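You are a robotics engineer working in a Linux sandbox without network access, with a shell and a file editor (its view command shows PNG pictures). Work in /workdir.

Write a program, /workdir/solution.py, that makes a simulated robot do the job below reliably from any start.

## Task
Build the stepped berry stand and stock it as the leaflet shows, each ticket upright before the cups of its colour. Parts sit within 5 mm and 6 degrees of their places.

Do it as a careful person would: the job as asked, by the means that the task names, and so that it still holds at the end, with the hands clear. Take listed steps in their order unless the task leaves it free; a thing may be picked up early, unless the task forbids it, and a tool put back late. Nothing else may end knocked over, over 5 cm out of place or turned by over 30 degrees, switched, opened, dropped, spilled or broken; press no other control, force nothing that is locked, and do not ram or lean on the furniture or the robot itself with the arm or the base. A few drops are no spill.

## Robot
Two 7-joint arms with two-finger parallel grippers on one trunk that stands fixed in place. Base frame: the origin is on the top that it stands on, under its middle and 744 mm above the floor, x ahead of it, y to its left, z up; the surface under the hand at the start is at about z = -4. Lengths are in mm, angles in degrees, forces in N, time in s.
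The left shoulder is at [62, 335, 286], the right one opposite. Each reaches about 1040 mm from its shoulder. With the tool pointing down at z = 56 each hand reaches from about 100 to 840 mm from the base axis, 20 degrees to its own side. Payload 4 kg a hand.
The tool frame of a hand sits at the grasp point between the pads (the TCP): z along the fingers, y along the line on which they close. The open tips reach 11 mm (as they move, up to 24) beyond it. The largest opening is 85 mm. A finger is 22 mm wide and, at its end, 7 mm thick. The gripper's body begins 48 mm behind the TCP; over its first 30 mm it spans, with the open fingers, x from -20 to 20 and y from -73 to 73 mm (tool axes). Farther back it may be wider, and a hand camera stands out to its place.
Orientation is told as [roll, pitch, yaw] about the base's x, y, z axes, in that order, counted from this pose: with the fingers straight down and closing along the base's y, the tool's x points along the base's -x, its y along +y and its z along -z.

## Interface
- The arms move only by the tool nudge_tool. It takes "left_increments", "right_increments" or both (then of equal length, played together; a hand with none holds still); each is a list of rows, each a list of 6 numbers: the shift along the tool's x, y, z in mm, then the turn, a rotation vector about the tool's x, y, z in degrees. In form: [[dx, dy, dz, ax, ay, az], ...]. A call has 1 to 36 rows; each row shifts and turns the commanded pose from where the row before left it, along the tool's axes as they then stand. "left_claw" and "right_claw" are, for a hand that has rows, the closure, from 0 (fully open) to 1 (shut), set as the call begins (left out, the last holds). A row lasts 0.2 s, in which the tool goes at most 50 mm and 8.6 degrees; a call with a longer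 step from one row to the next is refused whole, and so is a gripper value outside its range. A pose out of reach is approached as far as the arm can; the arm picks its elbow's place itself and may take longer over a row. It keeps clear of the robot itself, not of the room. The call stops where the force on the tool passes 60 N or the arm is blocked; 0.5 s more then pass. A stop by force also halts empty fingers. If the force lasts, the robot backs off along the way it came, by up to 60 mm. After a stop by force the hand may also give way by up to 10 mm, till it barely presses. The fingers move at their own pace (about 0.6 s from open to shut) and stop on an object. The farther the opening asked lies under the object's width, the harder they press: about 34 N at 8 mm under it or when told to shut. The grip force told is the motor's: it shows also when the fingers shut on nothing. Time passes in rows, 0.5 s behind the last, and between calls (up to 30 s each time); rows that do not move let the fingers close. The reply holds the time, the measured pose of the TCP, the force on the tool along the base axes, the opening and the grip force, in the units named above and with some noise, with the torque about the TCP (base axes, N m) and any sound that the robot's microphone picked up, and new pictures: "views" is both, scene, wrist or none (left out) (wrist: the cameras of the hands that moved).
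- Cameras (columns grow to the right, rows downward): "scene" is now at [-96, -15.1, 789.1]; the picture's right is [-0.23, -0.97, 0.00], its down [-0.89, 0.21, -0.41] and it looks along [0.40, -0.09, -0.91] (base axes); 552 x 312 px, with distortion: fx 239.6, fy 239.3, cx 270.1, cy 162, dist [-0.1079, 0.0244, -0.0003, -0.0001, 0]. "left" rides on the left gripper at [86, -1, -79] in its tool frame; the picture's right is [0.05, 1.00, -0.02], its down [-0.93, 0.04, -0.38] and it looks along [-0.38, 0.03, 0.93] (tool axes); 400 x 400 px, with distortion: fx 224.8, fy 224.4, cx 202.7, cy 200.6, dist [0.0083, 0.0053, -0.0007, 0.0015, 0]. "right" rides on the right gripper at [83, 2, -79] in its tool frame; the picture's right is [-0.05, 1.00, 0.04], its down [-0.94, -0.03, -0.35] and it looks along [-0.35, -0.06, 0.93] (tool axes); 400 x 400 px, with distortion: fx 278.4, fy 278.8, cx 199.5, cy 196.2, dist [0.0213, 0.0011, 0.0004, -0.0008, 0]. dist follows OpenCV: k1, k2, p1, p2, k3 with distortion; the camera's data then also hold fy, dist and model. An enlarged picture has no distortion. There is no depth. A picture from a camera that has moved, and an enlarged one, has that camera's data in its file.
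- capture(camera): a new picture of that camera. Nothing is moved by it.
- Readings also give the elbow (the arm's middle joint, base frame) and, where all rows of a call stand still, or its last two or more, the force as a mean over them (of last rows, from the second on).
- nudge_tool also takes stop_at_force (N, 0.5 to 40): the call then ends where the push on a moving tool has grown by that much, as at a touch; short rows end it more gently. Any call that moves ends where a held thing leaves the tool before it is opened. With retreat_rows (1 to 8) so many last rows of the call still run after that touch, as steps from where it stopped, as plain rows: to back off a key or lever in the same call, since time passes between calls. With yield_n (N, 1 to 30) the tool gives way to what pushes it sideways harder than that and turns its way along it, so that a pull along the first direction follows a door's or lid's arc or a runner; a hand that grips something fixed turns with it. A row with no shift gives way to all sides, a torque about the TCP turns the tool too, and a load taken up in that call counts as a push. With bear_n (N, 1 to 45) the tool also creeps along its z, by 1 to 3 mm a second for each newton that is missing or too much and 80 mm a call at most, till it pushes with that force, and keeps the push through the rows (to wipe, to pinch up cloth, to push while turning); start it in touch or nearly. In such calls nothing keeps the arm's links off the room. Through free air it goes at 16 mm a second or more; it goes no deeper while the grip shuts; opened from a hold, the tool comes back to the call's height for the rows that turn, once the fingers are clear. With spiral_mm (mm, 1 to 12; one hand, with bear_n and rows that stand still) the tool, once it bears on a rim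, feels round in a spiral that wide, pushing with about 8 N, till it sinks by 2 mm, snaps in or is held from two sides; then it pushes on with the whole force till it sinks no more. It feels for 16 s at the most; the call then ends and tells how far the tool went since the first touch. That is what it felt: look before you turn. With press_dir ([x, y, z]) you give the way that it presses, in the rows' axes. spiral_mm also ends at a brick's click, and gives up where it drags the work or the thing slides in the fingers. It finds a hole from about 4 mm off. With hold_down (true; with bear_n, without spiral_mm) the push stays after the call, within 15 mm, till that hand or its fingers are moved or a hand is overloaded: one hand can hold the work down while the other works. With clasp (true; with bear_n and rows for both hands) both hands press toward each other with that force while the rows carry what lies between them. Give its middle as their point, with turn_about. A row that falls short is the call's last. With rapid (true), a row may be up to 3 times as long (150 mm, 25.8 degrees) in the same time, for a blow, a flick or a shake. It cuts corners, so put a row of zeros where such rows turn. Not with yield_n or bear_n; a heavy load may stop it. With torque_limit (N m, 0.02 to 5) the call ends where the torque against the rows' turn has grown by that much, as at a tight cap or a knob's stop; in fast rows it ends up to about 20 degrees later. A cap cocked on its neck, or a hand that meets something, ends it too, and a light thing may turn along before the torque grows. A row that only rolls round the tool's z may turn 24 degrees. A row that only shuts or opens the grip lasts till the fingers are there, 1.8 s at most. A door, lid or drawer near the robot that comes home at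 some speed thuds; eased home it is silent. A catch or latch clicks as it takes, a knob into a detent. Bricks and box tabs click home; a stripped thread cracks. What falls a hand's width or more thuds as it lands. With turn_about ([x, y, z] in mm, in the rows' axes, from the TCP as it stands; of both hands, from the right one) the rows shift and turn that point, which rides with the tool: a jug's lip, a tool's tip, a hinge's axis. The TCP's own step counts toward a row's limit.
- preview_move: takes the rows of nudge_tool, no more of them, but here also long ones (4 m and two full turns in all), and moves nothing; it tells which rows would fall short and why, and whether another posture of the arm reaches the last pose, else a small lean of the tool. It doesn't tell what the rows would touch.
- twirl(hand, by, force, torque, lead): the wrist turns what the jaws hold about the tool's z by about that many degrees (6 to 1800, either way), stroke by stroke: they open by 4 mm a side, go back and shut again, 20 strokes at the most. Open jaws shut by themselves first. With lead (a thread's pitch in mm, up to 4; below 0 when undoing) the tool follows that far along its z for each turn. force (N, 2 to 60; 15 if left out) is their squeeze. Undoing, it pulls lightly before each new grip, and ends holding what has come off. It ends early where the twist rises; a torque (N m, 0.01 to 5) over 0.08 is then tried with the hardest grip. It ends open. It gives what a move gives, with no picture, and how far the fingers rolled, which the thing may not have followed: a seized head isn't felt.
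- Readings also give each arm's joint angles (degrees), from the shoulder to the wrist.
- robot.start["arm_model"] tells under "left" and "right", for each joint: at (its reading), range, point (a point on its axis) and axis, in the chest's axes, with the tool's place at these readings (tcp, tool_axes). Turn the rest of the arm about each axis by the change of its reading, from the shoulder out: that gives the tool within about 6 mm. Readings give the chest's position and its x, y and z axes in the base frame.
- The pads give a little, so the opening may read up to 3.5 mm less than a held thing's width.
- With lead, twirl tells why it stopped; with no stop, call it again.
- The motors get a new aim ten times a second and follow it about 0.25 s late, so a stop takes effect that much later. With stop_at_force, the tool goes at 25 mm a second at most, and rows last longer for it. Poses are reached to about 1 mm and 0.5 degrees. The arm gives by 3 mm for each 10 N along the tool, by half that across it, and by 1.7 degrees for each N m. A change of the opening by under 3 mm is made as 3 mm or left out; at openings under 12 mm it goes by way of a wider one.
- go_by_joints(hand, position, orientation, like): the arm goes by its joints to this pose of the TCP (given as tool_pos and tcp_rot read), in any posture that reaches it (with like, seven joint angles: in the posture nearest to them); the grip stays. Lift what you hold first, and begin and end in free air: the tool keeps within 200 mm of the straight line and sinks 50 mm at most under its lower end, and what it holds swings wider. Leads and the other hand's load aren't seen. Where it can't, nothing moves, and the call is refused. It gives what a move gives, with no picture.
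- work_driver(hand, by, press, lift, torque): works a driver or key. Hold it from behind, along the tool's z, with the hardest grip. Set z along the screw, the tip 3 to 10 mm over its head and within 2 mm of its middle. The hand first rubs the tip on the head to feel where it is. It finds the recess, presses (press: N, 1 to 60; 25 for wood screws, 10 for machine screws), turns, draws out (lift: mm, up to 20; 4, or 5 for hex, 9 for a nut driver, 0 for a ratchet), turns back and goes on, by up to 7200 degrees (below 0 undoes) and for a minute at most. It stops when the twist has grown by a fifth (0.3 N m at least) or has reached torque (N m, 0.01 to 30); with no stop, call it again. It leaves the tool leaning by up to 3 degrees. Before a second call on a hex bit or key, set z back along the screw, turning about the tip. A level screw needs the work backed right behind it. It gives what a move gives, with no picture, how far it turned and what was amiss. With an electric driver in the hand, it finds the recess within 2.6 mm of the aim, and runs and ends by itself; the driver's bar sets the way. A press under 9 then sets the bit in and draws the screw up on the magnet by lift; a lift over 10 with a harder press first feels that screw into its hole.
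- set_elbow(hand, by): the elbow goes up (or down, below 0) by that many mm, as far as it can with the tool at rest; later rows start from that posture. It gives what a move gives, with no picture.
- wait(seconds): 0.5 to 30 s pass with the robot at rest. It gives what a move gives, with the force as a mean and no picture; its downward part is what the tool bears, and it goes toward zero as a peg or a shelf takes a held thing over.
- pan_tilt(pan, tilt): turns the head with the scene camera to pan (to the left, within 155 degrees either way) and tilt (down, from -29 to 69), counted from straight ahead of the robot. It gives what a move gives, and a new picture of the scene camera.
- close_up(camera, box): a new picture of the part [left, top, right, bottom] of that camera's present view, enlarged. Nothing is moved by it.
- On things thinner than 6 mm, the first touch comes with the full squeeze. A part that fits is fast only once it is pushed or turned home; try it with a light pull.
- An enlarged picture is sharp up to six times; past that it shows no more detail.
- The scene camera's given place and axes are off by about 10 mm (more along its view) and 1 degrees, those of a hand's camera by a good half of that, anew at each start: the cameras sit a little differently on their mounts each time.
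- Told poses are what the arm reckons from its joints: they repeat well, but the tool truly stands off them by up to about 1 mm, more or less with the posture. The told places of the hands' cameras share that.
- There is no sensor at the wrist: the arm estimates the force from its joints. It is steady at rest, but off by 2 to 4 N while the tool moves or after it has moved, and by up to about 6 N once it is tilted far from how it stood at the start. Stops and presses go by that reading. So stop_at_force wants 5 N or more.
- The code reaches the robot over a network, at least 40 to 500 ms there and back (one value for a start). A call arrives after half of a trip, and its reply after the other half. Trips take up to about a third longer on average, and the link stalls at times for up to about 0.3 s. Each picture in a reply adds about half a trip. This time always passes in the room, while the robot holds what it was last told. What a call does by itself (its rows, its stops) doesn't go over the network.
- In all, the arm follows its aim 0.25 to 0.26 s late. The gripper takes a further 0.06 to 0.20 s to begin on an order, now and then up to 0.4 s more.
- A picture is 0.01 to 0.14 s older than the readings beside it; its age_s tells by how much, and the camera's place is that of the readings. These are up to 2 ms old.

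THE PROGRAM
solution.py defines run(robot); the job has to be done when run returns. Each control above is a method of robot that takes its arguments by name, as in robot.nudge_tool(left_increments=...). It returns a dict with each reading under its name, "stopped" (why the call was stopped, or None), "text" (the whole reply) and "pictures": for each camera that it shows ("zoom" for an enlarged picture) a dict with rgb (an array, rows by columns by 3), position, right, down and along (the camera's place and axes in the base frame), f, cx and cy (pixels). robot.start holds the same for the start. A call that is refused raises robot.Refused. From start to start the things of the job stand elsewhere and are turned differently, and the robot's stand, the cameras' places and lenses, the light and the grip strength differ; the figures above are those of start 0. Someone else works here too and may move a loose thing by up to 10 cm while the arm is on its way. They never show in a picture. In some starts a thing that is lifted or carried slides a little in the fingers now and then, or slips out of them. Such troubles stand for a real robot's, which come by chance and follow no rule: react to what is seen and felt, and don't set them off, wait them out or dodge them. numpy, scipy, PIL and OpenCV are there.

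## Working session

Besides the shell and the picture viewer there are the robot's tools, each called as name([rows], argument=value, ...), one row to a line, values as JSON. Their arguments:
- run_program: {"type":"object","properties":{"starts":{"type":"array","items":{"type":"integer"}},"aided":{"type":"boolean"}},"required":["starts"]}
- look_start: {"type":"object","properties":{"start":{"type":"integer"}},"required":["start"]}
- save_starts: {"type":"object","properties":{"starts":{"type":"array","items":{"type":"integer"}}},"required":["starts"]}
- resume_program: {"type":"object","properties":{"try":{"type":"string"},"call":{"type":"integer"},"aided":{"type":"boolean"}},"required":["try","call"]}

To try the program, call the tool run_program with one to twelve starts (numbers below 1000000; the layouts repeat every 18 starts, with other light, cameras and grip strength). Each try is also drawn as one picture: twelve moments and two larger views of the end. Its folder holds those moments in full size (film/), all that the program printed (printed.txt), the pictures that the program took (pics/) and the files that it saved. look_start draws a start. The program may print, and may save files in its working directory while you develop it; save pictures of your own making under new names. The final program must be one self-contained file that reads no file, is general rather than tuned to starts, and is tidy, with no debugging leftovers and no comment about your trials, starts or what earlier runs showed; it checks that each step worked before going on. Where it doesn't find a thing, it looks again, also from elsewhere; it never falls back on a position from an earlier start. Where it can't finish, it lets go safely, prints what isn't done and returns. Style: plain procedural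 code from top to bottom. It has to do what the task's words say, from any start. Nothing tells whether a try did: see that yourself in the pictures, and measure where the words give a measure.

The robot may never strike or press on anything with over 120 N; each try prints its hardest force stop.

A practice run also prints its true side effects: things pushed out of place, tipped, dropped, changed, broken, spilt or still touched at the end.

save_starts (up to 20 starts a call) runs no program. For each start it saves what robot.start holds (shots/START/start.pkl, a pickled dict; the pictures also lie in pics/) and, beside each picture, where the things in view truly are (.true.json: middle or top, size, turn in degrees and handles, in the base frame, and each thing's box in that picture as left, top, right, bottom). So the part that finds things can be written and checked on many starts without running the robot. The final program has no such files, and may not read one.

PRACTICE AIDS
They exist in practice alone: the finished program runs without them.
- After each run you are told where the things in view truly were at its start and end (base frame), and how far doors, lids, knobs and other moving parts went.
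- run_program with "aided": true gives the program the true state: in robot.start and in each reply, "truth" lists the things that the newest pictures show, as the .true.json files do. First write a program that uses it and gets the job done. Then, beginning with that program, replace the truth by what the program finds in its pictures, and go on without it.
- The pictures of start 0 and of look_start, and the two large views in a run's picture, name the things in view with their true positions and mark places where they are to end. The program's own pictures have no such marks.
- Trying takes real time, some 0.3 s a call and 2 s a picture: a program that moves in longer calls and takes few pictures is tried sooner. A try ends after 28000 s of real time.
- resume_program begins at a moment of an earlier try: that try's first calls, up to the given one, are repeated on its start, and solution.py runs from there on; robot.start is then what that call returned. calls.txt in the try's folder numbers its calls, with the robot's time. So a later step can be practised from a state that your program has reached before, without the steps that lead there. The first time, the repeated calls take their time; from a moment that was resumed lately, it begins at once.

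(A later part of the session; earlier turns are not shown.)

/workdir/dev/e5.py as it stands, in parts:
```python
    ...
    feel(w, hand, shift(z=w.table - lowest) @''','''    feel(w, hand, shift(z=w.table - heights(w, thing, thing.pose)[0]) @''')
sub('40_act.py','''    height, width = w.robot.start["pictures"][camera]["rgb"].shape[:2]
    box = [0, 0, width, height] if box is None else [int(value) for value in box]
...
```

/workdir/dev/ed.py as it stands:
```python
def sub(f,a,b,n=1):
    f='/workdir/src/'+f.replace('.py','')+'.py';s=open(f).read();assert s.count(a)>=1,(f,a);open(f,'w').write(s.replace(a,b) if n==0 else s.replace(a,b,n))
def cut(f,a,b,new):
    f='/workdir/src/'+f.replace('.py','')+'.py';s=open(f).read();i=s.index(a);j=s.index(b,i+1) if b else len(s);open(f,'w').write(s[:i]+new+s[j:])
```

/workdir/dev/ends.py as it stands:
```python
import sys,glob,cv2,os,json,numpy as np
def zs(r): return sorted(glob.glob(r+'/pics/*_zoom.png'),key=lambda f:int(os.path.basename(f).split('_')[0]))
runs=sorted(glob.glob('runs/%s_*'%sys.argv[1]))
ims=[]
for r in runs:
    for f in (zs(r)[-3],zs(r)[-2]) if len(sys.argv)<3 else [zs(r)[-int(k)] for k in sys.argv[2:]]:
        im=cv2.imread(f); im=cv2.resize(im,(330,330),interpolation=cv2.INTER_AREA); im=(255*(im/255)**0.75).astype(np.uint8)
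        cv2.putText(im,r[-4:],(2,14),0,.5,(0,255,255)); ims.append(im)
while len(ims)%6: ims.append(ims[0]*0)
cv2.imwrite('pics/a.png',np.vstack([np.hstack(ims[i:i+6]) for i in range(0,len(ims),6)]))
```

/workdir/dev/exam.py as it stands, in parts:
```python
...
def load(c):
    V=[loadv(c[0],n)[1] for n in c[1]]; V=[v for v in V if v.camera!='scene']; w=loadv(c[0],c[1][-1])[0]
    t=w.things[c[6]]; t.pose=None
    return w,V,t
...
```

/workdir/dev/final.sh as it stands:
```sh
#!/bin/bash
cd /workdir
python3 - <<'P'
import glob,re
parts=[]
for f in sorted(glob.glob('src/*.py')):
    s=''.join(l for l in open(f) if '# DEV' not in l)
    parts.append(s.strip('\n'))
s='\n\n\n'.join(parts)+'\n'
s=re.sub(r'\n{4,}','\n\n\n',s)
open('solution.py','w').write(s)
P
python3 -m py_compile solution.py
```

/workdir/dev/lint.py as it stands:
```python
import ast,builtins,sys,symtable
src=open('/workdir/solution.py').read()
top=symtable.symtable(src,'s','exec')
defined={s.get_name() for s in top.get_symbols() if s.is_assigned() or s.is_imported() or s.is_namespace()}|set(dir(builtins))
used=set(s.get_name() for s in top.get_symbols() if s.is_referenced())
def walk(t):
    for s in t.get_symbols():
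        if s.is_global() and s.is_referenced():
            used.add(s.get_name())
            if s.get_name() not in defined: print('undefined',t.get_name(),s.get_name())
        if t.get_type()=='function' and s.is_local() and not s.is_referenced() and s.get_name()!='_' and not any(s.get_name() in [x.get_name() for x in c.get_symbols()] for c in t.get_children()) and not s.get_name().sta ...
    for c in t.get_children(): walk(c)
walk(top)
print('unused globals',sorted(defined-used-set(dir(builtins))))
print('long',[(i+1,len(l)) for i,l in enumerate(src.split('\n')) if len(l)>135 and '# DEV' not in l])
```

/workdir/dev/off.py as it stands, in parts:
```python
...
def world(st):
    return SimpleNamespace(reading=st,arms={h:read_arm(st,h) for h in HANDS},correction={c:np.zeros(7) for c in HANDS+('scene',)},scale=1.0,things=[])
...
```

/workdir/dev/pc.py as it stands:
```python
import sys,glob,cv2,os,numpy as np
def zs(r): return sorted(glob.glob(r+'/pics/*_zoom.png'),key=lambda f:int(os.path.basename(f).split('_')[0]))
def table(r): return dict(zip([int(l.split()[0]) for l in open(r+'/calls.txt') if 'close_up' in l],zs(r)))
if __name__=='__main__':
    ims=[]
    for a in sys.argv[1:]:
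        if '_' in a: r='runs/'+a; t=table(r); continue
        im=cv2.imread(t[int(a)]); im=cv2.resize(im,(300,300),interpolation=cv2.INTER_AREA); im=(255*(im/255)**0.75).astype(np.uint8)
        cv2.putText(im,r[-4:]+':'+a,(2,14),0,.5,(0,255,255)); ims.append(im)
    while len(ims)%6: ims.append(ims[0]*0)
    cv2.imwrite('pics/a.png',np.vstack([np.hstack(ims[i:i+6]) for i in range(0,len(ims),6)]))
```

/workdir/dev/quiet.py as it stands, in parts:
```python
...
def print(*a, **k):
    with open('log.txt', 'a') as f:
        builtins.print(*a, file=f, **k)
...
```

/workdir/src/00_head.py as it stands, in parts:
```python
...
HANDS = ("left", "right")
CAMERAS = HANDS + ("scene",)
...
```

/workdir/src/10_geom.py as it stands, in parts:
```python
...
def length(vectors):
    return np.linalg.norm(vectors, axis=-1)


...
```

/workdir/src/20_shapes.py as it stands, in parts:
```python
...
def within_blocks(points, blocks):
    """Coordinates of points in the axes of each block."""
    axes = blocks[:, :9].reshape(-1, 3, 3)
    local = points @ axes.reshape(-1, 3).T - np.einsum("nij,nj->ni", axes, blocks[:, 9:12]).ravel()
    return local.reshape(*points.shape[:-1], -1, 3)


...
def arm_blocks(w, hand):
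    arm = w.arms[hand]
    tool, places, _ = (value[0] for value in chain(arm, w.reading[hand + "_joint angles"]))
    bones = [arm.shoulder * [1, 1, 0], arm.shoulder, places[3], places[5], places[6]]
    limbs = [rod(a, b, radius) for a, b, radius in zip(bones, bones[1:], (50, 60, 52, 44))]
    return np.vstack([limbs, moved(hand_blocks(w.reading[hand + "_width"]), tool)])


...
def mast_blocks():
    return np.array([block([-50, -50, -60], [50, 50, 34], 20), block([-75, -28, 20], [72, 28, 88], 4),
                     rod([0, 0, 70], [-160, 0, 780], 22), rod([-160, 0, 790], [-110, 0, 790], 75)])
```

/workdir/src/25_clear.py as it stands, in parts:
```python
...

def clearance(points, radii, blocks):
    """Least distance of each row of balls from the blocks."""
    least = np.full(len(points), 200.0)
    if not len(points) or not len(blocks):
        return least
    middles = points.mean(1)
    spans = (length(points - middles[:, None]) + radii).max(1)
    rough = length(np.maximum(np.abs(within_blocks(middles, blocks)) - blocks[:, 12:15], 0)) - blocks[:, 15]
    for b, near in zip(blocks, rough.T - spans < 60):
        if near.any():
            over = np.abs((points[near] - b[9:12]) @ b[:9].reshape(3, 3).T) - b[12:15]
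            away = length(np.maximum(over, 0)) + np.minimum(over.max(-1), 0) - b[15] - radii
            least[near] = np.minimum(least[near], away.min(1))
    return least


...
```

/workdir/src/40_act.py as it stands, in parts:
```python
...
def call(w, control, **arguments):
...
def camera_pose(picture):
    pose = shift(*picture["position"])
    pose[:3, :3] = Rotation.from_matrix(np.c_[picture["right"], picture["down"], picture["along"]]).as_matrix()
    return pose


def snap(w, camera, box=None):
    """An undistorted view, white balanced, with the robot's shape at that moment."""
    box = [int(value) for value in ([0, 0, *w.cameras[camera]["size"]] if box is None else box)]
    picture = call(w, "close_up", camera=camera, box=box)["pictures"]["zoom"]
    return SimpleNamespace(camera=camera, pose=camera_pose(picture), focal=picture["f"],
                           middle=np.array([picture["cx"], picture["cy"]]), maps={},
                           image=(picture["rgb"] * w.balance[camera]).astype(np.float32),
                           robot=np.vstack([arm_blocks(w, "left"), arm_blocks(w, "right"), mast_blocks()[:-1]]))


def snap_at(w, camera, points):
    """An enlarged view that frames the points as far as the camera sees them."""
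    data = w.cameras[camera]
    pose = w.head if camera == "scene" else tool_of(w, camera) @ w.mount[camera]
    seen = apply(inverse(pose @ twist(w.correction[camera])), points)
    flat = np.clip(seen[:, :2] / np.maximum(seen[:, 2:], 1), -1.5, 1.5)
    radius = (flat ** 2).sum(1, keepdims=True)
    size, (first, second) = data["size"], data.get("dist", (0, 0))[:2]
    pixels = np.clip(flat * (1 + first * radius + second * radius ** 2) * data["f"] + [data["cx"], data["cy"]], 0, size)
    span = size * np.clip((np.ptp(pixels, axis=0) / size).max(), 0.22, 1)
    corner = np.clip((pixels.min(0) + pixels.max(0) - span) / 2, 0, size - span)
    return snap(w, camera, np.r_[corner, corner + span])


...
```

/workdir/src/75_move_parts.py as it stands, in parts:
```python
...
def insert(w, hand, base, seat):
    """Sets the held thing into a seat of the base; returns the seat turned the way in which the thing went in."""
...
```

```bash
cd /workdir; cat > /tmp/e.py <<'E'
import sys; sys.path.insert(0,'dev')
from ed import *
cut('40_act.py','def snap(w','def snap_at','''def snap(w, camera, box=None):
    """An undistorted view, white balanced, with the robot's shape at that moment, less the camera's own housing."""
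    box = [int(value) for value in ([0, 0, *w.cameras[camera]["size"]] if box is None else box)]
    picture = call(w, "close_up", camera=camera, box=box)["pictures"]["zoom"]
    pose, robot = camera_pose(picture), np.vstack([arm_blocks(w, "left"), arm_blocks(w, "right"), mast_blocks()[:-1]])
    return SimpleNamespace(camera=camera, pose=pose, focal=picture["f"], middle=np.r_[picture["cx"], picture["cy"]],
                           image=(picture["rgb"] * w.balance[camera]).astype(np.float32), maps={},
                           robot=robot[block_distances(pose[:3, 3], robot) > 25])


''')
sub('25_clear.py','''    rough = length(np.maximum(np.abs(within_blocks(middles, blocks)) - blocks[:, 12:15], 0)) - blocks[:, 15]
    for b, near in zip(blocks, rough.T - spans < 60):''','''    for b, near in zip(blocks, block_distances(middles, blocks).T - spans < 60):''')
sub('25_clear.py','''def clearance(''','''def block_distances(points, blocks):
    return length(np.maximum(np.abs(within_blocks(points, blocks)) - blocks[:, 12:15], 0)) - blocks[:, 15]


def clearance(''')
E
python3 /tmp/e.py; dev/final.sh; cat > /tmp/a.py <<'E'
import sys; sys.path.insert(0,'dev')
from off import *
out={c:[] for c in CAMERAS}; mounts=[]
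for f in glob.glob('shots/*/start.pkl'):
    st=pickle.load(open(f,'rb')); w=world(st); rb=np.vstack([arm_blocks(w,'left'),arm_blocks(w,'right'),mast_blocks()[:-1]])
    for c in CAMERAS: out[c].append(np.sort(block_distances(np.array(st['pictures'][c]['position']),rb))[:2])
for c in CAMERAS: print(c,np.min(out[c],0),np.max(out[c],0))
cz=[]
for r in glob.glob('runs/0[3-6]*'):
    fs=sorted(glob.glob(r+'/w0*.pkl'))
    if fs: d=pickle.load(open(fs[0],'rb')); cz+=[tuple(d['correction'][h][:3].round()) for h in HANDS]
cz=np.array(list(set(cz))); print(len(cz),cz.std(0),cz.min(0),cz.max(0))
E
python3 /tmp/a.py; sed -n 879,885p runs/064_start1002/calls.txt; cat > solution.py <<'E'
import numpy as np
def run(robot):
    s = robot.start; h = min(('left', 'right'), key=lambda h: s[h + '_width'])
    print(h, s[h + '_tool_pos'], s[h + '_tcp_rot'], s[h + '_wrist_force'], s[h + '_width'], s[h + '_grip_force'])
    from scipy.spatial.transform import Rotation
    R = Rotation.from_euler('xyz', s[h + '_tcp_rot'], degrees=True).as_matrix() @ np.diag([-1, 1, -1])
    for d in (1, 1, 1, 2, 2, 2, 3, 3, 5, 10, 20):
        r = robot.nudge_tool(**{h + '_increments': [[*(R[2] * d), 0, 0, 0]]}, views='wrist')
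        t = [(t['centre'], t['tilt']) for t in r.get('truth', []) if t['name'] == 'blueberry ticket']
        print(r[h + '_tool_pos'][2], r[h + '_wrist_force'], r[h + '_width'], r[h + '_grip_force'], t, r['stopped'])
E
```

```text
left [-0.63 49.66] [ 6.57 58.07]
right [-1.42 49.56] [ 6.89 57.89]
scene [ 39.2  291.64] [ 63.34 466.13]
50 [3.26 3.24 7.96] [ -8.  -5. -20.] [ 9.  8. 15.]
879 1372.2 s close_up
880 1374.5 s nudge_tool
881 1374.8 s close_up
882 1376.6 s nudge_tool
883 1378.4 s nudge_tool
884 1378.7 s close_up
885 1380.4 s nudge_tool
```

resume_program(try="064_start1002", call=882, aided=true)

```text
start 1002: the program ran to its end; ended at 1389 s after 11 calls; force stops 0; side effects: none; picture: runs/066_start1002/film.png
truly, at the start (base frame, mm): grooved plinth middle [335.0, 50.0, 10.0], turned -105.0 degrees; stepped side middle [551.0, 316.0, 56.0], turned 84.0 degrees; stepped side middle [600.0, 311.0, 56.0], turned 84.0 degrees; cup tread middle [177.0, 515.0, 0.0], turned -128.0 degrees; cup tread middle [379.0, 365.0, 0.0], turned -93.0 degrees; cup tread middle [483.0, 355.0, 0.0], turned -102.0 degrees; cranberry cup middle [333.0, -142.0, 26.0], turned -136.0 degrees; cranberry cup middle [258.0, -155.0, 26.0], turned -162.0 degrees; cranberry cup middle [309.0, -238.0, 26.0], turned -119.0 degrees; cranberry ticket middle [405.0, -269.0, 17.0], turned -102.0 degrees; blueberry cup middle [287.0, -390.0, 26.0], turned 159.0 degrees; blueberry cup middle [484.0, -136.0, 26.0], turned 129.0 degrees; blueberry cup middle [517.0, -69.0, 26.0], turned -51.0 degrees; blueberry ticket middle [389.0, -341.0, 17.0], turned 78.0 degrees; gooseberry cup middle [169.0, -248.0, 26.0], turned -176.0 degrees; gooseberry cup middle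 [105.0, -21.0, 26.0], turned 151.0 degrees
truly, at the end (base frame, mm): grooved plinth middle [335.0, 50.0, 10.0], turned -105.0 degrees; stepped side middle [315.0, -72.0, 56.0], turned -15.0 degrees; stepped side middle [377.0, 166.0, 56.0], turned -15.0 degrees; cup tread middle [345.0, 48.0, 72.0], turned 75.0 degrees; cup tread middle [282.0, 64.0, 41.0], turned -104.0 degrees; cup tread middle [409.0, 31.0, 104.0], turned -104.0 degrees; cranberry cup middle [364.0, 118.0, 103.0], turned -59.0 degrees; cranberry cup middle [301.0, 135.0, 71.0], turned -152.0 degrees; cranberry cup middle [427.0, 102.0, 134.0], turned -162.0 degrees; cranberry ticket middle [249.0, 148.0, 35.0], turned 75.0 degrees; blueberry cup middle [409.0, 32.0, 134.0], turned -115.0 degrees; blueberry cup middle [283.0, 64.0, 71.0], turned -75.0 degrees; blueberry cup middle [344.0, 48.0, 103.0], turned 93.0 degrees; blueberry ticket middle [389.0, -342.0, 17.0], turned 78.0 degrees; gooseberry cup middle [327.0, -24.0, 103.0], turned 41.0 degrees; gooseberry cup middle [264.0, -7.0, 71.0], turned 11.0 degrees
right [393.8, -316.4, 47.4] [-0.2, 11.9, 77.9] [-0.3, -1.2, 1.1] 4.1 88.6
48.4 [-0.3, -1.1, 0.5] 4.1 88.1 [([389.0, -341.0, 18.0], 0)] None
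49.5 [-0.2, -0.9, 0.3] 4.1 88.5 [([388.0, -341.0, 19.0], 0)] None
50.6 [-0.3, -0.6, 1.0] 4.1 88.3 [([388.0, -341.0, 21.0], 0)] None
52.6 [-0.5, 0.3, 0.3] 4.1 88.5 [([389.0, -341.0, 22.0], 0)] None
54.4 [0.9, 0.1, -0.3] 4.1 88.1 [([389.0, -341.0, 24.0], 0)] None
56.4 [0.9, 0.1, 0.6] 4.1 88.8 [([389.0, -341.0, 26.0], 0)] None
59.3 [1.6, 0.1, 0.1] 4.1 87.9 [([389.0, -341.0, 29.0], 0)] None
62.3 [0.2, 0.4, -0.5] 4.1 88.5 [([389.0, -341.0, 32.0], 0)] None
67.5 [-0.9, 0.5, -0.3] 4.8 0.0 [([388.0, -342.0, 17.0], 0)] None
76.1 [0.4, 1.0, 1.1] 0.0 69.1 [([389.0, -342.0, 17.0], 1)] stopped in row 1 (right hand): the held thing left the tool; the commanded pose is now the measured one
96.7 [0.3, -0.8, 0.7] 0.0 69.0 [([389.0, -342.0, 17.0], 1)] None
```

```bash
cd /workdir; dev/final.sh
```

```text
(no output)
```

```bash
cd /workdir; diff dev/final_v1.py solution.py; awk 'length>120' solution.py; python3 dev/lint.py | grep -v "^unused [a-z_]* [a-z]"; cp solution.py dev/final_v2.py; cat runs/0[3-6]*/log.txt | grep "^  grip" | awk '{print $3}' | sort -n | tail -3
```

```text
477a478,481
> def block_distances(points, blocks):
>     return length(np.maximum(np.abs(within_blocks(points, blocks)) - blocks[:, 12:15], 0)) - blocks[:, 15]
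> 
> 
485,486c489
<     rough = length(np.maximum(np.abs(within_blocks(middles, blocks)) - blocks[:, 12:15], 0)) - blocks[:, 15]
<     for b, near in zip(blocks, rough.T - spans < 60):
---
>     for b, near in zip(blocks, block_distances(middles, blocks).T - spans < 60):
845c848
<     """An undistorted view, white balanced, with the robot's shape at that moment."""
---
>     """An undistorted view, white balanced, with the robot's shape at that moment, less the camera's own housing."""
848,851c851,854
<     return SimpleNamespace(camera=camera, pose=camera_pose(picture), focal=picture["f"],
<                            middle=np.array([picture["cx"], picture["cy"]]), maps={},
<                            image=(picture["rgb"] * w.balance[camera]).astype(np.float32),
<                            robot=np.vstack([arm_blocks(w, "left"), arm_blocks(w, "right"), mast_blocks()[:-1]]))
---
>     pose, robot = camera_pose(picture), np.vstack([arm_blocks(w, "left"), arm_blocks(w, "right"), mast_blocks()[:-1]])
>     return SimpleNamespace(camera=camera, pose=pose, focal=picture["f"], middle=np.r_[picture["cx"], picture["cy"]],
>                            image=(picture["rgb"] * w.balance[camera]).astype(np.float32), maps={},
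>                            robot=robot[block_distances(pose[:3, 3], robot) > 25])
unused globals ['run']
long []
73.6
73.7
74.4
```

run_program(starts=[2002,2003,2004,2005,2006,2007,31418,47111,88213,123457,500004,777779])

```text
start 2002: the program ran to its end; ended at 1852 s after 1052 calls; force stops 0; side effects: none; picture: runs/067_start2002/film.png
truly, at the start (base frame, mm): grooved plinth middle [350.0, -39.0, 9.0], turned -80.0 degrees; stepped side middle [487.0, 297.0, 57.0], turned 81.0 degrees; stepped side middle [538.0, 289.0, 57.0], turned 81.0 degrees; cup tread middle [72.0, 213.0, -2.0], turned -178.0 degrees; cup tread middle [304.0, 300.0, -2.0], turned -89.0 degrees; cup tread middle [382.0, 333.0, -2.0], turned -88.0 degrees; cranberry cup middle [360.0, -263.0, 26.0], turned 150.0 degrees; cranberry cup middle [428.0, -342.0, 26.0], turned -64.0 degrees; cranberry cup middle [331.0, -486.0, 26.0], turned 69.0 degrees; cranberry ticket middle [509.0, -314.0, 16.0], turned -83.0 degrees; blueberry cup middle [448.0, -473.0, 26.0], turned -64.0 degrees; blueberry cup middle [122.0, -191.0, 26.0], turned -145.0 degrees; blueberry cup middle [565.0, -249.0, 26.0], turned -153.0 degrees; blueberry ticket middle [499.0, -238.0, 17.0], turned -83.0 degrees; gooseberry cup middle [111.0, 14.0, 26.0], turned -54.0 degrees; gooseberry cup middle [330.0, -375.0, 26.0], turned -143.0 degrees
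truly, at the end (base frame, mm): grooved plinth middle [350.0, -39.0, 9.0], turned -80.0 degrees; stepped side middle [382.0, -165.0, 57.0], turned 10.0 degrees; stepped side middle [339.0, 91.0, 57.0], turned 9.0 degrees; cup tread middle [428.0, -26.0, 108.0], turned -81.0 degrees; cup tread middle [293.0, -48.0, 41.0], turned -80.0 degrees; cup tread middle [361.0, -37.0, 75.0], turned -80.0 degrees; cranberry cup middle [349.0, 40.0, 107.0], turned 169.0 degrees; cranberry cup middle [280.0, 28.0, 73.0], turned 94.0 degrees; cranberry cup middle [416.0, 50.0, 140.0], turned 77.0 degrees; cranberry ticket middle [225.0, 18.0, 35.0], turned -80.0 degrees; blueberry cup middle [429.0, -25.0, 140.0], turned 17.0 degrees; blueberry cup middle [293.0, -49.0, 73.0], turned 86.0 degrees; blueberry cup middle [360.0, -38.0, 107.0], turned -39.0 degrees; blueberry ticket middle [237.0, -58.0, 35.0], turned 100.0 degrees; gooseberry cup middle [305.0, -125.0, 73.0], turned 174.0 degrees; gooseberry cup middle [373.0, -115.0, 107.0], turned -23.0 degrees
The stand is built and stocked.

start 2003: the program ran to its end; ended at 1606 s after 1112 calls; force stops 0; side effects: none; picture: runs/067_start2003/film.png
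truly, at the start (base frame, mm): grooved plinth middle [353.0, -22.0, 16.0], turned -77.0 degrees; stepped side middle [435.0, 386.0, 59.0], turned 91.0 degrees; stepped side middle [482.0, 387.0, 59.0], turned 91.0 degrees; cup tread middle [71.0, 203.0, 6.0], turned -170.0 degrees; cup tread middle [271.0, 281.0, 6.0], turned -79.0 degrees; cup tread middle [340.0, 320.0, 6.0], turned -77.0 degrees; cranberry cup middle [235.0, -433.0, 31.0], turned 126.0 degrees; cranberry cup middle [353.0, -447.0, 31.0], turned -79.0 degrees; cranberry cup middle [154.0, -322.0, 31.0], turned 87.0 degrees; cranberry ticket middle [519.0, -263.0, 22.0], turned -77.0 degrees; blueberry cup middle [409.0, -261.0, 31.0], turned -163.0 degrees; blueberry cup middle [628.0, -278.0, 31.0], turned 86.0 degrees; blueberry cup middle [133.0, -131.0, 31.0], turned -124.0 degrees; blueberry ticket middle [503.0, -196.0, 22.0], turned -77.0 degrees; gooseberry cup middle [330.0, -306.0, 31.0], turned 16.0 degrees; gooseberry cup middle [240.0, -220.0, 31.0], turned -133.0 degrees
truly, at the end (base frame, mm): grooved plinth middle [353.0, -22.0, 16.0], turned -77.0 degrees; stepped side middle [388.0, -133.0, 59.0], turned 13.0 degrees; stepped side middle [338.0, 94.0, 59.0], turned 13.0 degrees; cup tread middle [423.0, -6.0, 104.0], turned 103.0 degrees; cup tread middle [302.0, -33.0, 44.0], turned -78.0 degrees; cup tread middle [363.0, -19.0, 74.0], turned -77.0 degrees; cranberry cup middle [348.0, 47.0, 103.0], turned -132.0 degrees; cranberry cup middle [287.0, 34.0, 73.0], turned -56.0 degrees; cranberry cup middle [407.0, 61.0, 133.0], turned 39.0 degrees; cranberry ticket middle [237.0, 23.0, 39.0], turned -77.0 degrees; blueberry cup middle [362.0, -19.0, 103.0], turned 18.0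 degrees; blueberry cup middle [423.0, -5.0, 133.0], turned 100.0 degrees; blueberry cup middle [301.0, -33.0, 73.0], turned 128.0 degrees; blueberry ticket middle [254.0, -45.0, 39.0], turned 103.0 degrees; gooseberry cup middle [438.0, -74.0, 133.0], turned 38.0 degrees; gooseberry cup middle [317.0, -101.0, 73.0], turned 65.0 degrees
Trying again: the blue cup is not where it was.
Trying again: the green cup is not in its seat.
The stand is built and stocked.

start 2004: the program ran to its end; ended at 1890 s after 1135 calls; force stops 0; side effects: none; picture: runs/067_start2004/film.png
truly, at the start (base frame, mm): grooved plinth middle [263.0, 53.0, 14.0], turned -94.0 degrees; stepped side middle [441.0, 205.0, 59.0], turned 88.0 degrees; stepped side middle [490.0, 204.0, 59.0], turned 88.0 degrees; cup tread middle [171.0, 457.0, 3.0], turned 90.0 degrees; cup tread middle [294.0, 359.0, 3.0], turned -89.0 degrees; cup tread middle [391.0, 361.0, 3.0], turned -99.0 degrees; cranberry cup middle [194.0, -277.0, 29.0], turned -80.0 degrees; cranberry cup middle [338.0, -446.0, 29.0], turned 23.0 degrees; cranberry cup middle [559.0, -266.0, 29.0], turned 162.0 degrees; cranberry ticket middle [406.0, -256.0, 20.0], turned -93.0 degrees; blueberry cup middle [226.0, -165.0, 29.0], turned -106.0 degrees; blueberry cup middle [-10.0, -194.0, 29.0], turned 32.0 degrees; blueberry cup middle [430.0, -64.0, 29.0], turned -80.0 degrees; blueberry ticket middle [410.0, -184.0, 21.0], turned -93.0 degrees; gooseberry cup middle [342.0, -383.0, 29.0], turned 162.0 degrees; gooseberry cup middle [101.0, -166.0, 29.0], turned 80.0 degrees
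truly, at the end (base frame, mm): grooved plinth middle [264.0, 53.0, 14.0], turned -94.0 degrees; stepped side middle [283.0, 173.0, 59.0], turned -4.0 degrees; stepped side middle [267.0, -68.0, 59.0], turned -4.0 degrees; cup tread middle [340.0, 47.0, 106.0], turned -94.0 degrees; cup tread middle [275.0, 52.0, 75.0], turned -94.0 degrees; cup tread middle [211.0, 57.0, 44.0], turned 86.0 degrees; cranberry cup middle [215.0, 128.0, 73.0], turned -102.0 degrees; cranberry cup middle [281.0, 125.0, 105.0], turned 2.0 degrees; cranberry cup middle [345.0, 120.0, 136.0], turned -103.0 degrees; cranberry ticket middle [162.0, 131.0, 38.0], turned 86.0 degrees; blueberry cup middle [276.0, 52.0, 105.0], turned 141.0 degrees; blueberry cup middle [339.0, 47.0, 136.0], turned -50.0 degrees; blueberry cup middle [211.0, 57.0, 73.0], turned 88.0 degrees; blueberry ticket middle [157.0, 59.0, 38.0], turned 86.0 degrees; gooseberry cup middle [270.0, -20.0, 105.0], turned -51.0 degrees; gooseberry cup middle [205.0, -16.0, 73.0], turned -51.0 degrees
Trying again: the red cup is not where it was.
The stand is built and stocked.

start 2005: the program ran to its end; ended at 1765 s after 1142 calls; force stops 0; side effects: none; picture: runs/067_start2005/film.png
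truly, at the start (base frame, mm): grooved plinth middle [368.0, -36.0, 8.0], turned -97.0 degrees; stepped side middle [561.0, 278.0, 58.0], turned 63.0 degrees; stepped side middle [608.0, 254.0, 58.0], turned 63.0 degrees; cup tread middle [201.0, 293.0, -3.0], turned 81.0 degrees; cup tread middle [319.0, 358.0, -3.0], turned -102.0 degrees; cup tread middle [445.0, 294.0, -3.0], turned -105.0 degrees; cranberry cup middle [177.0, -87.0, 26.0], turned 75.0 degrees; cranberry cup middle [353.0, -294.0, 26.0], turned -91.0 degrees; cranberry cup middle [265.0, -329.0, 26.0], turned 169.0 degrees; cranberry ticket middle [439.0, -354.0, 16.0], turned -99.0 degrees; blueberry cup middle [531.0, -307.0, 26.0], turned 112.0 degrees; blueberry cup middle [609.0, -430.0, 26.0], turned 5.0 degrees; blueberry cup middle [174.0, -217.0, 26.0], turned 99.0 degrees; blueberry ticket middle [427.0, -433.0, 16.0], turned 81.0 degrees; gooseberry cup middle [147.0, 110.0, 26.0], turned -50.0 degrees; gooseberry cup middle [154.0, -368.0, 26.0], turned 163.0 degrees
truly, at the end (base frame, mm): grooved plinth middle [368.0, -36.0, 8.0], turned -97.0 degrees; stepped side middle [363.0, -170.0, 58.0], turned -7.0 degrees; stepped side middle [397.0, 94.0, 58.0], turned -7.0 degrees; cup tread middle [450.0, -48.0, 110.0], turned 83.0 degrees; cup tread middle [380.0, -38.0, 76.0], turned -97.0 degrees; cup tread middle [310.0, -29.0, 41.0], turned 83.0 degrees; cranberry cup middle [319.0, 48.0, 74.0], turned -42.0 degrees; cranberry cup middle [391.0, 40.0, 109.0], turned -149.0 degrees; cranberry cup middle [461.0, 32.0, 143.0], turned -148.0 degrees; cranberry ticket middle [262.0, 57.0, 35.0], turned -97.0 degrees; blueberry cup middle [381.0, -39.0, 109.0], turned 175.0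 degrees; blueberry cup middle [450.0, -48.0, 143.0], turned -43.0 degrees; blueberry cup middle [308.0, -30.0, 74.0], turned -29.0 degrees; blueberry ticket middle [252.0, -22.0, 35.0], turned 83.0 degrees; gooseberry cup middle [299.0, -108.0, 74.0], turned -136.0 degrees; gooseberry cup middle [441.0, -126.0, 143.0], turned -114.0 degrees
Trying again: the tread is not where it was.
The stand is built and stocked.

start 2006: the program ran to its end; ended at 1460 s after 1094 calls; force stops 0; side effects: none; picture: runs/067_start2006/film.png
truly, at the start (base frame, mm): grooved plinth middle [396.0, 38.0, 14.0], turned -21.0 degrees; stepped side middle [576.0, 355.0, 56.0], turned 73.0 degrees; stepped side middle [620.0, 342.0, 56.0], turned 73.0 degrees; cup tread middle [207.0, 398.0, 4.0], turned -121.0 degrees; cup tread middle [373.0, 366.0, 4.0], turned -96.0 degrees; cup tread middle [474.0, 421.0, 4.0], turned -109.0 degrees; cranberry cup middle [166.0, -338.0, 28.0], turned -75.0 degrees; cranberry cup middle [576.0, -322.0, 28.0], turned -45.0 degrees; cranberry cup middle [375.0, -246.0, 28.0], turned -57.0 degrees; cranberry ticket middle [446.0, -271.0, 20.0], turned -96.0 degrees; blueberry cup middle [111.0, 93.0, 28.0], turned -148.0 degrees; blueberry cup middle [341.0, -196.0, 28.0], turned -163.0 degrees; blueberry cup middle [297.0, -364.0, 28.0], turned -156.0 degrees; blueberry ticket middle [439.0, -339.0, 20.0], turned 84.0 degrees; gooseberry cup middle [209.0, 136.0, 28.0], turned -40.0 degrees; gooseberry cup middle [255.0, -217.0, 28.0], turned 61.0 degrees
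truly, at the end (base frame, mm): grooved plinth middle [395.0, 39.0, 14.0], turned -21.0 degrees; stepped side middle [505.0, 8.0, 56.0], turned 69.0 degrees; stepped side middle [292.0, 91.0, 56.0], turned 69.0 degrees; cup tread middle [420.0, 107.0, 101.0], turned 159.0 degrees; cup tread middle [399.0, 50.0, 71.0], turned 159.0 degrees; cup tread middle [376.0, -8.0, 42.0], turned 159.0 degrees; cranberry cup middle [357.0, 131.0, 129.0], turned -144.0 degrees; cranberry cup middle [336.0, 73.0, 100.0], turned 141.0 degrees; cranberry cup middle [313.0, 16.0, 70.0], turned 23.0 degrees; cranberry ticket middle [294.0, -30.0, 37.0], turned -21.0 degrees; blueberry cup middle [421.0, 106.0, 129.0], turned -63.0 degrees; blueberry cup middle [377.0, -8.0, 70.0], turned 116.0 degrees; blueberry cup middle [397.0, 49.0, 100.0], turned 82.0 degrees; blueberry ticket middle [359.0, -55.0, 37.0], turned 159.0 degrees; gooseberry cup middle [484.0, 81.0, 129.0], turned -20.0 degrees; gooseberry cup middle [440.0, -34.0, 70.0], turned -7.0 degrees
Trying again: the tread is not where it was.
Trying again: stopped (left hand): the held thing left the tool; the commanded pose is now the measured one.
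On raising the left hand: the tread slipped out.
The stand is built and stocked.

start 2007: the program ran to its end; ended at 2072 s after 1374 calls; force stops 0; side effects: none; picture: runs/067_start2007/film.png
truly, at the start (base frame, mm): grooved plinth middle [294.0, 150.0, 14.0], turned -90.0 degrees; stepped side middle [496.0, 464.0, 61.0], turned 102.0 degrees; stepped side middle [545.0, 474.0, 61.0], turned 102.0 degrees; cup tread middle [118.0, 518.0, 4.0], turned -139.0 degrees; cup tread middle [286.0, 525.0, 4.0], turned -93.0 degrees; cup tread middle [387.0, 523.0, 4.0], turned -99.0 degrees; cranberry cup middle [123.0, 87.0, 30.0], turned -117.0 degrees; cranberry cup middle [217.0, -112.0, 30.0], turned -162.0 degrees; cranberry cup middle [567.0, -165.0, 30.0], turned -98.0 degrees; cranberry ticket middle [416.0, -132.0, 21.0], turned -91.0 degrees; blueberry cup middle [307.0, -75.0, 30.0], turned -162.0 degrees; blueberry cup middle [530.0, -277.0, 30.0], turned -33.0 degrees; blueberry cup middle [212.0, -281.0, 30.0], turned -98.0 degrees; blueberry ticket middle [417.0, -58.0, 21.0], turned 89.0 degrees; gooseberry cup middle [247.0, -216.0, 30.0], turned -10.0 degrees; gooseberry cup middle [524.0, -39.0, 30.0], turned -6.0 degrees
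truly, at the end (base frame, mm): grooved plinth middle [294.0, 150.0, 14.0], turned -90.0 degrees; stepped side middle [305.0, 275.0, 61.0], turned -1.0 degrees; stepped side middle [303.0, 26.0, 61.0], turned -1.0 degrees; cup tread middle [370.0, 149.0, 109.0], turned 89.0 degrees; cup tread middle [304.0, 151.0, 77.0], turned 89.0 degrees; cup tread middle [238.0, 152.0, 45.0], turned 89.0 degrees; cranberry cup middle [306.0, 224.0, 108.0], turned -88.0 degrees; cranberry cup middle [239.0, 225.0, 76.0], turned -40.0 degrees; cranberry cup middle [372.0, 223.0, 140.0], turned 32.0 degrees; cranberry ticket middle [186.0, 226.0, 39.0], turned -90.0 degrees; blueberry cup middle [303.0, 150.0, 108.0], turned 51.0 degrees; blueberry cup middle [237.0, 151.0, 76.0], turned 132.0 degrees; blueberry cup middle [370.0, 150.0, 140.0], turned -168.0 degrees; blueberry ticket middle [184.0, 151.0, 40.0], turned 90.0 degrees; gooseberry cup middle [370.0, 75.0, 140.0], turned -32.0 degrees; gooseberry cup middle [303.0, 76.0, 108.0], turned -48.0 degrees
Trying again: the red cup is not where it was.
Trying again: there is no clear way for the left arm.
Trying again: there is no clear way for the left arm.
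Trying again: the red cup is not where it was.
Trying again: the red cup is not where it was.
The stand is built and stocked.

start 31418: the program ran to its end; ended at 1241 s after 852 calls; force stops 0; side effects: none; picture: runs/067_start31418/film.png
truly, at the start (base frame, mm): grooved plinth middle [396.0, 38.0, 14.0], turned -21.0 degrees; stepped side middle [576.0, 355.0, 56.0], turned 73.0 degrees; stepped side middle [620.0, 342.0, 56.0], turned 73.0 degrees; cup tread middle [207.0, 398.0, 4.0], turned -121.0 degrees; cup tread middle [373.0, 366.0, 4.0], turned -96.0 degrees; cup tread middle [474.0, 421.0, 4.0], turned -109.0 degrees; cranberry cup middle [166.0, -338.0, 28.0], turned -75.0 degrees; cranberry cup middle [576.0, -322.0, 28.0], turned -45.0 degrees; cranberry cup middle [375.0, -246.0, 28.0], turned -57.0 degrees; cranberry ticket middle [446.0, -271.0, 20.0], turned -96.0 degrees; blueberry cup middle [111.0, 93.0, 28.0], turned -148.0 degrees; blueberry cup middle [341.0, -196.0, 28.0], turned -163.0 degrees; blueberry cup middle [297.0, -364.0, 28.0], turned -156.0 degrees; blueberry ticket middle [439.0, -339.0, 20.0], turned 84.0 degrees; gooseberry cup middle [209.0, 136.0, 28.0], turned -40.0 degrees; gooseberry cup middle [255.0, -217.0, 28.0], turned 61.0 degrees
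truly, at the end (base frame, mm): grooved plinth middle [396.0, 38.0, 14.0], turned -21.0 degrees; stepped side middle [507.0, 6.0, 56.0], turned 69.0 degrees; stepped side middle [293.0, 89.0, 56.0], turned 69.0 degrees; cup tread middle [422.0, 104.0, 101.0], turned 159.0 degrees; cup tread middle [400.0, 48.0, 71.0], turned 159.0 degrees; cup tread middle [378.0, -10.0, 42.0], turned 159.0 degrees; cranberry cup middle [336.0, 73.0, 100.0], turned -173.0 degrees; cranberry cup middle [359.0, 129.0, 129.0], turned -113.0 degrees; cranberry cup middle [315.0, 16.0, 70.0], turned -107.0 degrees; cranberry ticket middle [297.0, -31.0, 37.0], turned -21.0 degrees; blueberry cup middle [421.0, 105.0, 129.0], turned -54.0 degrees; blueberry cup middle [379.0, -10.0, 70.0], turned 116.0 degrees; blueberry cup middle [400.0, 48.0, 100.0], turned 82.0 degrees; blueberry ticket middle [360.0, -56.0, 37.0], turned 159.0 degrees; gooseberry cup middle [486.0, 79.0, 129.0], turned 39.0 degrees; gooseberry cup middle [442.0, -33.0, 70.0], turned -7.0 degrees
The stand is built and stocked.

start 47111: the program ran to its end; ended at 1465 s after 937 calls; force stops 0; side effects: none; picture: runs/067_start47111/film.png
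truly, at the start (base frame, mm): grooved plinth middle [353.0, -22.0, 16.0], turned -77.0 degrees; stepped side middle [435.0, 386.0, 59.0], turned 91.0 degrees; stepped side middle [482.0, 387.0, 59.0], turned 91.0 degrees; cup tread middle [71.0, 203.0, 6.0], turned -170.0 degrees; cup tread middle [271.0, 281.0, 6.0], turned -79.0 degrees; cup tread middle [340.0, 320.0, 6.0], turned -77.0 degrees; cranberry cup middle [235.0, -433.0, 31.0], turned 126.0 degrees; cranberry cup middle [353.0, -447.0, 31.0], turned -79.0 degrees; cranberry cup middle [154.0, -322.0, 31.0], turned 87.0 degrees; cranberry ticket middle [519.0, -263.0, 22.0], turned -77.0 degrees; blueberry cup middle [409.0, -261.0, 31.0], turned -163.0 degrees; blueberry cup middle [628.0, -278.0, 31.0], turned 86.0 degrees; blueberry cup middle [133.0, -131.0, 31.0], turned -124.0 degrees; blueberry ticket middle [503.0, -196.0, 22.0], turned -77.0 degrees; gooseberry cup middle [330.0, -306.0, 31.0], turned 16.0 degrees; gooseberry cup middle [240.0, -220.0, 31.0], turned -133.0 degrees
truly, at the end (base frame, mm): grooved plinth middle [354.0, -22.0, 16.0], turned -77.0 degrees; stepped side middle [389.0, -133.0, 59.0], turned 12.0 degrees; stepped side middle [339.0, 94.0, 59.0], turned 13.0 degrees; cup tread middle [425.0, -6.0, 104.0], turned 102.0 degrees; cup tread middle [304.0, -33.0, 44.0], turned -77.0 degrees; cup tread middle [364.0, -19.0, 74.0], turned -77.0 degrees; cranberry cup middle [350.0, 48.0, 103.0], turned -121.0 degrees; cranberry cup middle [288.0, 34.0, 73.0], turned -47.0 degrees; cranberry cup middle [409.0, 63.0, 133.0], turned 50.0 degrees; cranberry ticket middle [238.0, 24.0, 39.0], turned -77.0 degrees; blueberry cup middle [365.0, -18.0, 103.0], turned 18.0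 degrees; blueberry cup middle [425.0, -5.0, 133.0], turned 44.0 degrees; blueberry cup middle [305.0, -32.0, 73.0], turned 127.0 degrees; blueberry ticket middle [254.0, -45.0, 39.0], turned 102.0 degrees; gooseberry cup middle [439.0, -73.0, 133.0], turned 38.0 degrees; gooseberry cup middle [319.0, -101.0, 73.0], turned 109.0 degrees
Trying again: the tread is not where it was.
The stand is built and stocked.

start 88213: the program ran to its end; ended at 1640 s after 963 calls; force stops 0; side effects: none; picture: runs/067_start88213/film.png
truly, at the start (base frame, mm): grooved plinth middle [400.0, -39.0, 11.0], turned -88.0 degrees; stepped side middle [440.0, 340.0, 55.0], turned 72.0 degrees; stepped side middle [486.0, 324.0, 55.0], turned 72.0 degrees; cup tread middle [87.0, 125.0, 1.0], turned -78.0 degrees; cup tread middle [216.0, 244.0, 1.0], turned -80.0 degrees; cup tread middle [314.0, 301.0, 1.0], turned -83.0 degrees; cranberry cup middle [283.0, -501.0, 26.0], turned 87.0 degrees; cranberry cup middle [636.0, -373.0, 26.0], turned 28.0 degrees; cranberry cup middle [119.0, -199.0, 26.0], turned -89.0 degrees; cranberry ticket middle [493.0, -316.0, 17.0], turned -90.0 degrees; blueberry cup middle [596.0, -258.0, 26.0], turned -68.0 degrees; blueberry cup middle [197.0, -109.0, 26.0], turned 110.0 degrees; blueberry cup middle [415.0, -437.0, 26.0], turned 80.0 degrees; blueberry ticket middle [493.0, -244.0, 17.0], turned -90.0 degrees; gooseberry cup middle [341.0, -253.0, 26.0], turned 63.0 degrees; gooseberry cup middle [346.0, -407.0, 26.0], turned 144.0 degrees
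truly, at the end (base frame, mm): grooved plinth middle [400.0, -39.0, 11.0], turned -88.0 degrees; stepped side middle [414.0, -159.0, 55.0], turned 2.0 degrees; stepped side middle [407.0, 81.0, 55.0], turned 2.0 degrees; cup tread middle [410.0, -39.0, 71.0], turned -88.0 degrees; cup tread middle [474.0, -37.0, 102.0], turned 92.0 degrees; cup tread middle [347.0, -41.0, 40.0], turned -88.0 degrees; cranberry cup middle [345.0, 30.0, 70.0], turned 97.0 degrees; cranberry cup middle [409.0, 32.0, 101.0], turned -17.0 degrees; cranberry cup middle [473.0, 35.0, 132.0], turned -157.0 degrees; cranberry ticket middle [292.0, 30.0, 35.0], turned 92.0 degrees; blueberry cup middle [410.0, -39.0, 101.0], turned 10.0 degrees; blueberry cup middle [348.0, -42.0, 70.0], turned 4.0 degrees; blueberry cup middle [475.0, -37.0, 132.0], turned 165.0 degrees; blueberry ticket middle [296.0, -42.0, 35.0], turned 92.0 degrees; gooseberry cup middle [477.0, -109.0, 132.0], turned 87.0 degrees; gooseberry cup middle [350.0, -112.0, 70.0], turned -103.0 degrees
The stand is built and stocked.

start 123457: the program ran to its end; ended at 4541 s after 2511 calls; force stops 0; side effects: none; picture: runs/067_start123457/film.png
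truly, at the start (base frame, mm): grooved plinth middle [400.0, -39.0, 11.0], turned -88.0 degrees; stepped side middle [440.0, 339.0, 55.0], turned 72.0 degrees; stepped side middle [486.0, 324.0, 55.0], turned 72.0 degrees; cup tread middle [87.0, 125.0, 1.0], turned -78.0 degrees; cup tread middle [216.0, 244.0, 1.0], turned -80.0 degrees; cup tread middle [315.0, 301.0, 1.0], turned -83.0 degrees; cranberry cup middle [283.0, -502.0, 26.0], turned 87.0 degrees; cranberry cup middle [636.0, -374.0, 26.0], turned 28.0 degrees; cranberry cup middle [118.0, -199.0, 26.0], turned -89.0 degrees; cranberry ticket middle [493.0, -316.0, 17.0], turned -90.0 degrees; blueberry cup middle [596.0, -258.0, 26.0], turned -68.0 degrees; blueberry cup middle [197.0, -109.0, 26.0], turned 110.0 degrees; blueberry cup middle [414.0, -437.0, 26.0], turned 80.0 degrees; blueberry ticket middle [493.0, -245.0, 17.0], turned -90.0 degrees; gooseberry cup middle [340.0, -253.0, 26.0], turned 63.0 degrees; gooseberry cup middle [345.0, -407.0, 26.0], turned 144.0 degrees
truly, at the end (base frame, mm): grooved plinth middle [414.0, -37.0, 11.0], turned -91.0 degrees; stepped side middle [423.0, -156.0, 55.0], turned -1.0 degrees; stepped side middle [427.0, 83.0, 55.0], turned -1.0 degrees; cup tread middle [424.0, -37.0, 71.0], turned -91.0 degrees; cup tread middle [490.0, -37.0, 102.0], turned 89.0 degrees; cup tread middle [362.0, -36.0, 40.0], turned -91.0 degrees; cranberry cup middle [363.0, 34.0, 70.0], turned 93.0 degrees; cranberry cup middle [424.0, 33.0, 101.0], turned -14.0 degrees; cranberry cup middle [490.0, 34.0, 132.0], turned -89.0 degrees; cranberry ticket middle [311.0, 36.0, 35.0], turned 89.0 degrees; blueberry cup middle [423.0, -37.0, 101.0], turned -9.0 degrees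; blueberry cup middle [362.0, -36.0, 70.0], turned 2.0 degrees; blueberry cup middle [490.0, -38.0, 132.0], turned 9.0 degrees; blueberry ticket middle [308.0, -36.0, 35.0], turned 89.0 degrees; gooseberry cup middle [490.0, -109.0, 132.0], turned 78.0 degrees; gooseberry cup middle [361.0, -108.0, 70.0], turned -104.0 degrees
The blue cup has left its seat.
Trying again: the fingers did not get hold of the blue cup.
Trying again: the blue cup is not where it was.
Trying again: the fingers did not get hold of the blue cup.
Trying again: the blue cup is not where it was.
Trying again: the blue cup is not in its seat.
Trying again: the blue cup had to be slid into the open.
Trying again: the blue cup had to be slid into the open.
Trying again: the blue cup had to be slid into the open.
Trying again: the blue cup had to be slid into the open.
Trying again: the blue cup is not where it was.
Trying again: the fingers did not get hold of the blue cup.
Trying again: the blue cup is not where it was.
The stand is built and stocked.

start 500004: the program ran to its end; ended at 1376 s after 939 calls; force stops 0; side effects: none; picture: runs/067_start500004/film.png
truly, at the start (base frame, mm): grooved plinth middle [284.0, -54.0, 13.0], turned 79.0 degrees; stepped side middle [573.0, 243.0, 60.0], turned 91.0 degrees; stepped side middle [623.0, 244.0, 60.0], turned 91.0 degrees; cup tread middle [240.0, 306.0, 2.0], turned -100.0 degrees; cup tread middle [396.0, 281.0, 2.0], turned -94.0 degrees; cup tread middle [483.0, 219.0, 2.0], turned -101.0 degrees; cranberry cup middle [508.0, -92.0, 29.0], turned -59.0 degrees; cranberry cup middle [223.0, -445.0, 29.0], turned -78.0 degrees; cranberry ticket middle [434.0, -314.0, 20.0], turned -96.0 degrees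; blueberry cup middle [139.0, -402.0, 29.0], turned -55.0 degrees; blueberry cup middle [-14.0, -230.0, 29.0], turned 25.0 degrees; blueberry cup middle [522.0, -497.0, 29.0], turned 37.0 degrees; blueberry ticket middle [426.0, -389.0, 20.0], turned 84.0 degrees; gooseberry cup middle [355.0, -320.0, 29.0], turned 167.0 degrees; gooseberry cup middle [266.0, -332.0, 29.0], turned 93.0 degrees; gooseberry cup middle [531.0, 30.0, 29.0], turned 74.0 degrees
truly, at the end (base frame, mm): grooved plinth middle [284.0, -54.0, 13.0], turned 79.0 degrees; stepped side middle [250.0, -176.0, 60.0], turned 169.0 degrees; stepped side middle [297.0, 72.0, 60.0], turned 169.0 degrees; cup tread middle [207.0, -39.0, 109.0], turned -101.0 degrees; cup tread middle [273.0, -52.0, 77.0], turned -101.0 degrees; cup tread middle [339.0, -65.0, 44.0], turned -101.0 degrees; cranberry cup middle [193.0, -112.0, 140.0], turned 136.0 degrees; cranberry cup middle [324.0, -137.0, 75.0], turned -93.0 degrees; cranberry cup middle [259.0, -126.0, 108.0], turned -6.0 degrees; cranberry ticket middle [378.0, -147.0, 38.0], turned -101.0 degrees; blueberry cup middle [208.0, -38.0, 140.0], turned 23.0 degrees; blueberry cup middle [273.0, -52.0, 108.0], turned -128.0 degrees; blueberry cup middle [339.0, -64.0, 75.0], turned -33.0 degrees; blueberry ticket middle [393.0, -73.0, 38.0], turned -100.0 degrees; gooseberry cup middle [353.0, 10.0, 75.0], turned -173.0 degrees; gooseberry cup middle [221.0, 35.0, 140.0], turned -8.0 degrees
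The stand is built and stocked.

start 777779: the program ran to its end; ended at 1454 s after 985 calls; force stops 0; side effects: none; picture: runs/067_start777779/film.png
truly, at the start (base frame, mm): grooved plinth middle [403.0, 43.0, 15.0], turned 174.0 degrees; stepped side middle [564.0, 348.0, 64.0], turned 91.0 degrees; stepped side middle [617.0, 349.0, 64.0], turned 91.0 degrees; cup tread middle [179.0, 373.0, 4.0], turned -96.0 degrees; cup tread middle [394.0, 390.0, 4.0], turned -107.0 degrees; cup tread middle [476.0, 358.0, 4.0], turned -102.0 degrees; cranberry cup middle [191.0, -391.0, 32.0], turned -169.0 degrees; cranberry cup middle [561.0, -329.0, 32.0], turned 24.0 degrees; cranberry cup middle [395.0, -466.0, 32.0], turned -22.0 degrees; cranberry ticket middle [423.0, -255.0, 22.0], turned -102.0 degrees; blueberry cup middle [286.0, -203.0, 32.0], turned 93.0 degrees; blueberry cup middle [182.0, -246.0, 32.0], turned 153.0 degrees; blueberry cup middle [269.0, -323.0, 32.0], turned 42.0 degrees; blueberry ticket middle [439.0, -178.0, 22.0], turned 78.0 degrees; gooseberry cup middle [103.0, 128.0, 32.0], turned -44.0 degrees; gooseberry cup middle [136.0, -166.0, 32.0], turned 90.0 degrees
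truly, at the end (base frame, mm): grooved plinth middle [403.0, 43.0, 15.0], turned 174.0 degrees; stepped side middle [270.0, 44.0, 64.0], turned -95.0 degrees; stepped side middle [533.0, 18.0, 64.0], turned -96.0 degrees; cup tread middle [394.0, -39.0, 115.0], turned -6.0 degrees; cup tread middle [401.0, 32.0, 81.0], turned 174.0 degrees; cup tread middle [408.0, 101.0, 47.0], turned 174.0 degrees; cranberry cup middle [487.0, 92.0, 80.0], turned -147.0 degrees; cranberry cup middle [480.0, 22.0, 114.0], turned -2.0 degrees; cranberry cup middle [474.0, -46.0, 148.0], turned 40.0 degrees; cranberry ticket middle [492.0, 150.0, 41.0], turned 174.0 degrees; blueberry cup middle [408.0, 101.0, 80.0], turned -170.0 degrees; blueberry cup middle [394.0, -40.0, 148.0], turned 168.0 degrees; blueberry cup middle [402.0, 30.0, 114.0], turned 57.0 degrees; blueberry ticket middle [415.0, 157.0, 41.0], turned -6.0 degrees; gooseberry cup middle [323.0, 40.0, 114.0], turned 37.0 degrees; gooseberry cup middle [317.0, -31.0, 148.0], turned 83.0 degrees
The stand is built and stocked.
```

```bash
cd /workdir; sed -i 's/r\[-4:\]/r.split("start")[1]/' dev/ends.py dev/pc.py; python3 dev/ends.py 067 2; sed -n '900,1500p' runs/067_start123457/calls.txt | grep -v wait| awk '{if ($4=="close_up") printf " %s ",$1; else printf "%s",substr($4,1,1)}' | sed -E 's/n{6,}/N/g'
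```

```text
N 917 n 919 N 943 n 945 nn 955 g 958  959 n 961 nnn 965 nnn 969 gg 974 N 990 n 992 N 1025 n 1027 n 1036 g 1039  1040 n 1042 nnn 1046 nnn 1050 gg 1054 n 1056 n 1058 n 1060 nn 1063 gg 1067  1068 n 1070 nnn 1074 nn 1077 nnn 1081 nng 1086  1087 g 1090 ng 1094  1095 g 1098 ng 1102  1103 g 1106 ng 1110  1111 g 1114  1115 n 1117 nnn 1121 nnn 1125 gg 1129 n 1131 n 1133 n 1135 nn 1138 gg 1142  1143 n 1145 nnn 1149 nn 1152 nnn 1156 nng 1161  1162 g 1165 ng 1169  1170 g 1173 ng 1177  1178 g 1181  1182 n 1184 nnn 1188 nnn 1192 gg 1196 n 1198 n 1200 n 1202 nn 1205 gg 1209  1210 n 1212 nnn 1216 nnn 1220 gg 1224 g 1227 g 1230 ngnnn 1237 g 1240 g 1243 g 1246 g 1249 N 1281 n 1283 N 1331 n 1333 Ngn 1354 g 1357 g 1360 g 1363 g 1366 N 1386 nnngng 1395 g 1398 g 1401 ngn 1406 g 1409 g 1412 g 1415 gg 1420 N 1440 n 1442 N 1479 n 1481 N
```

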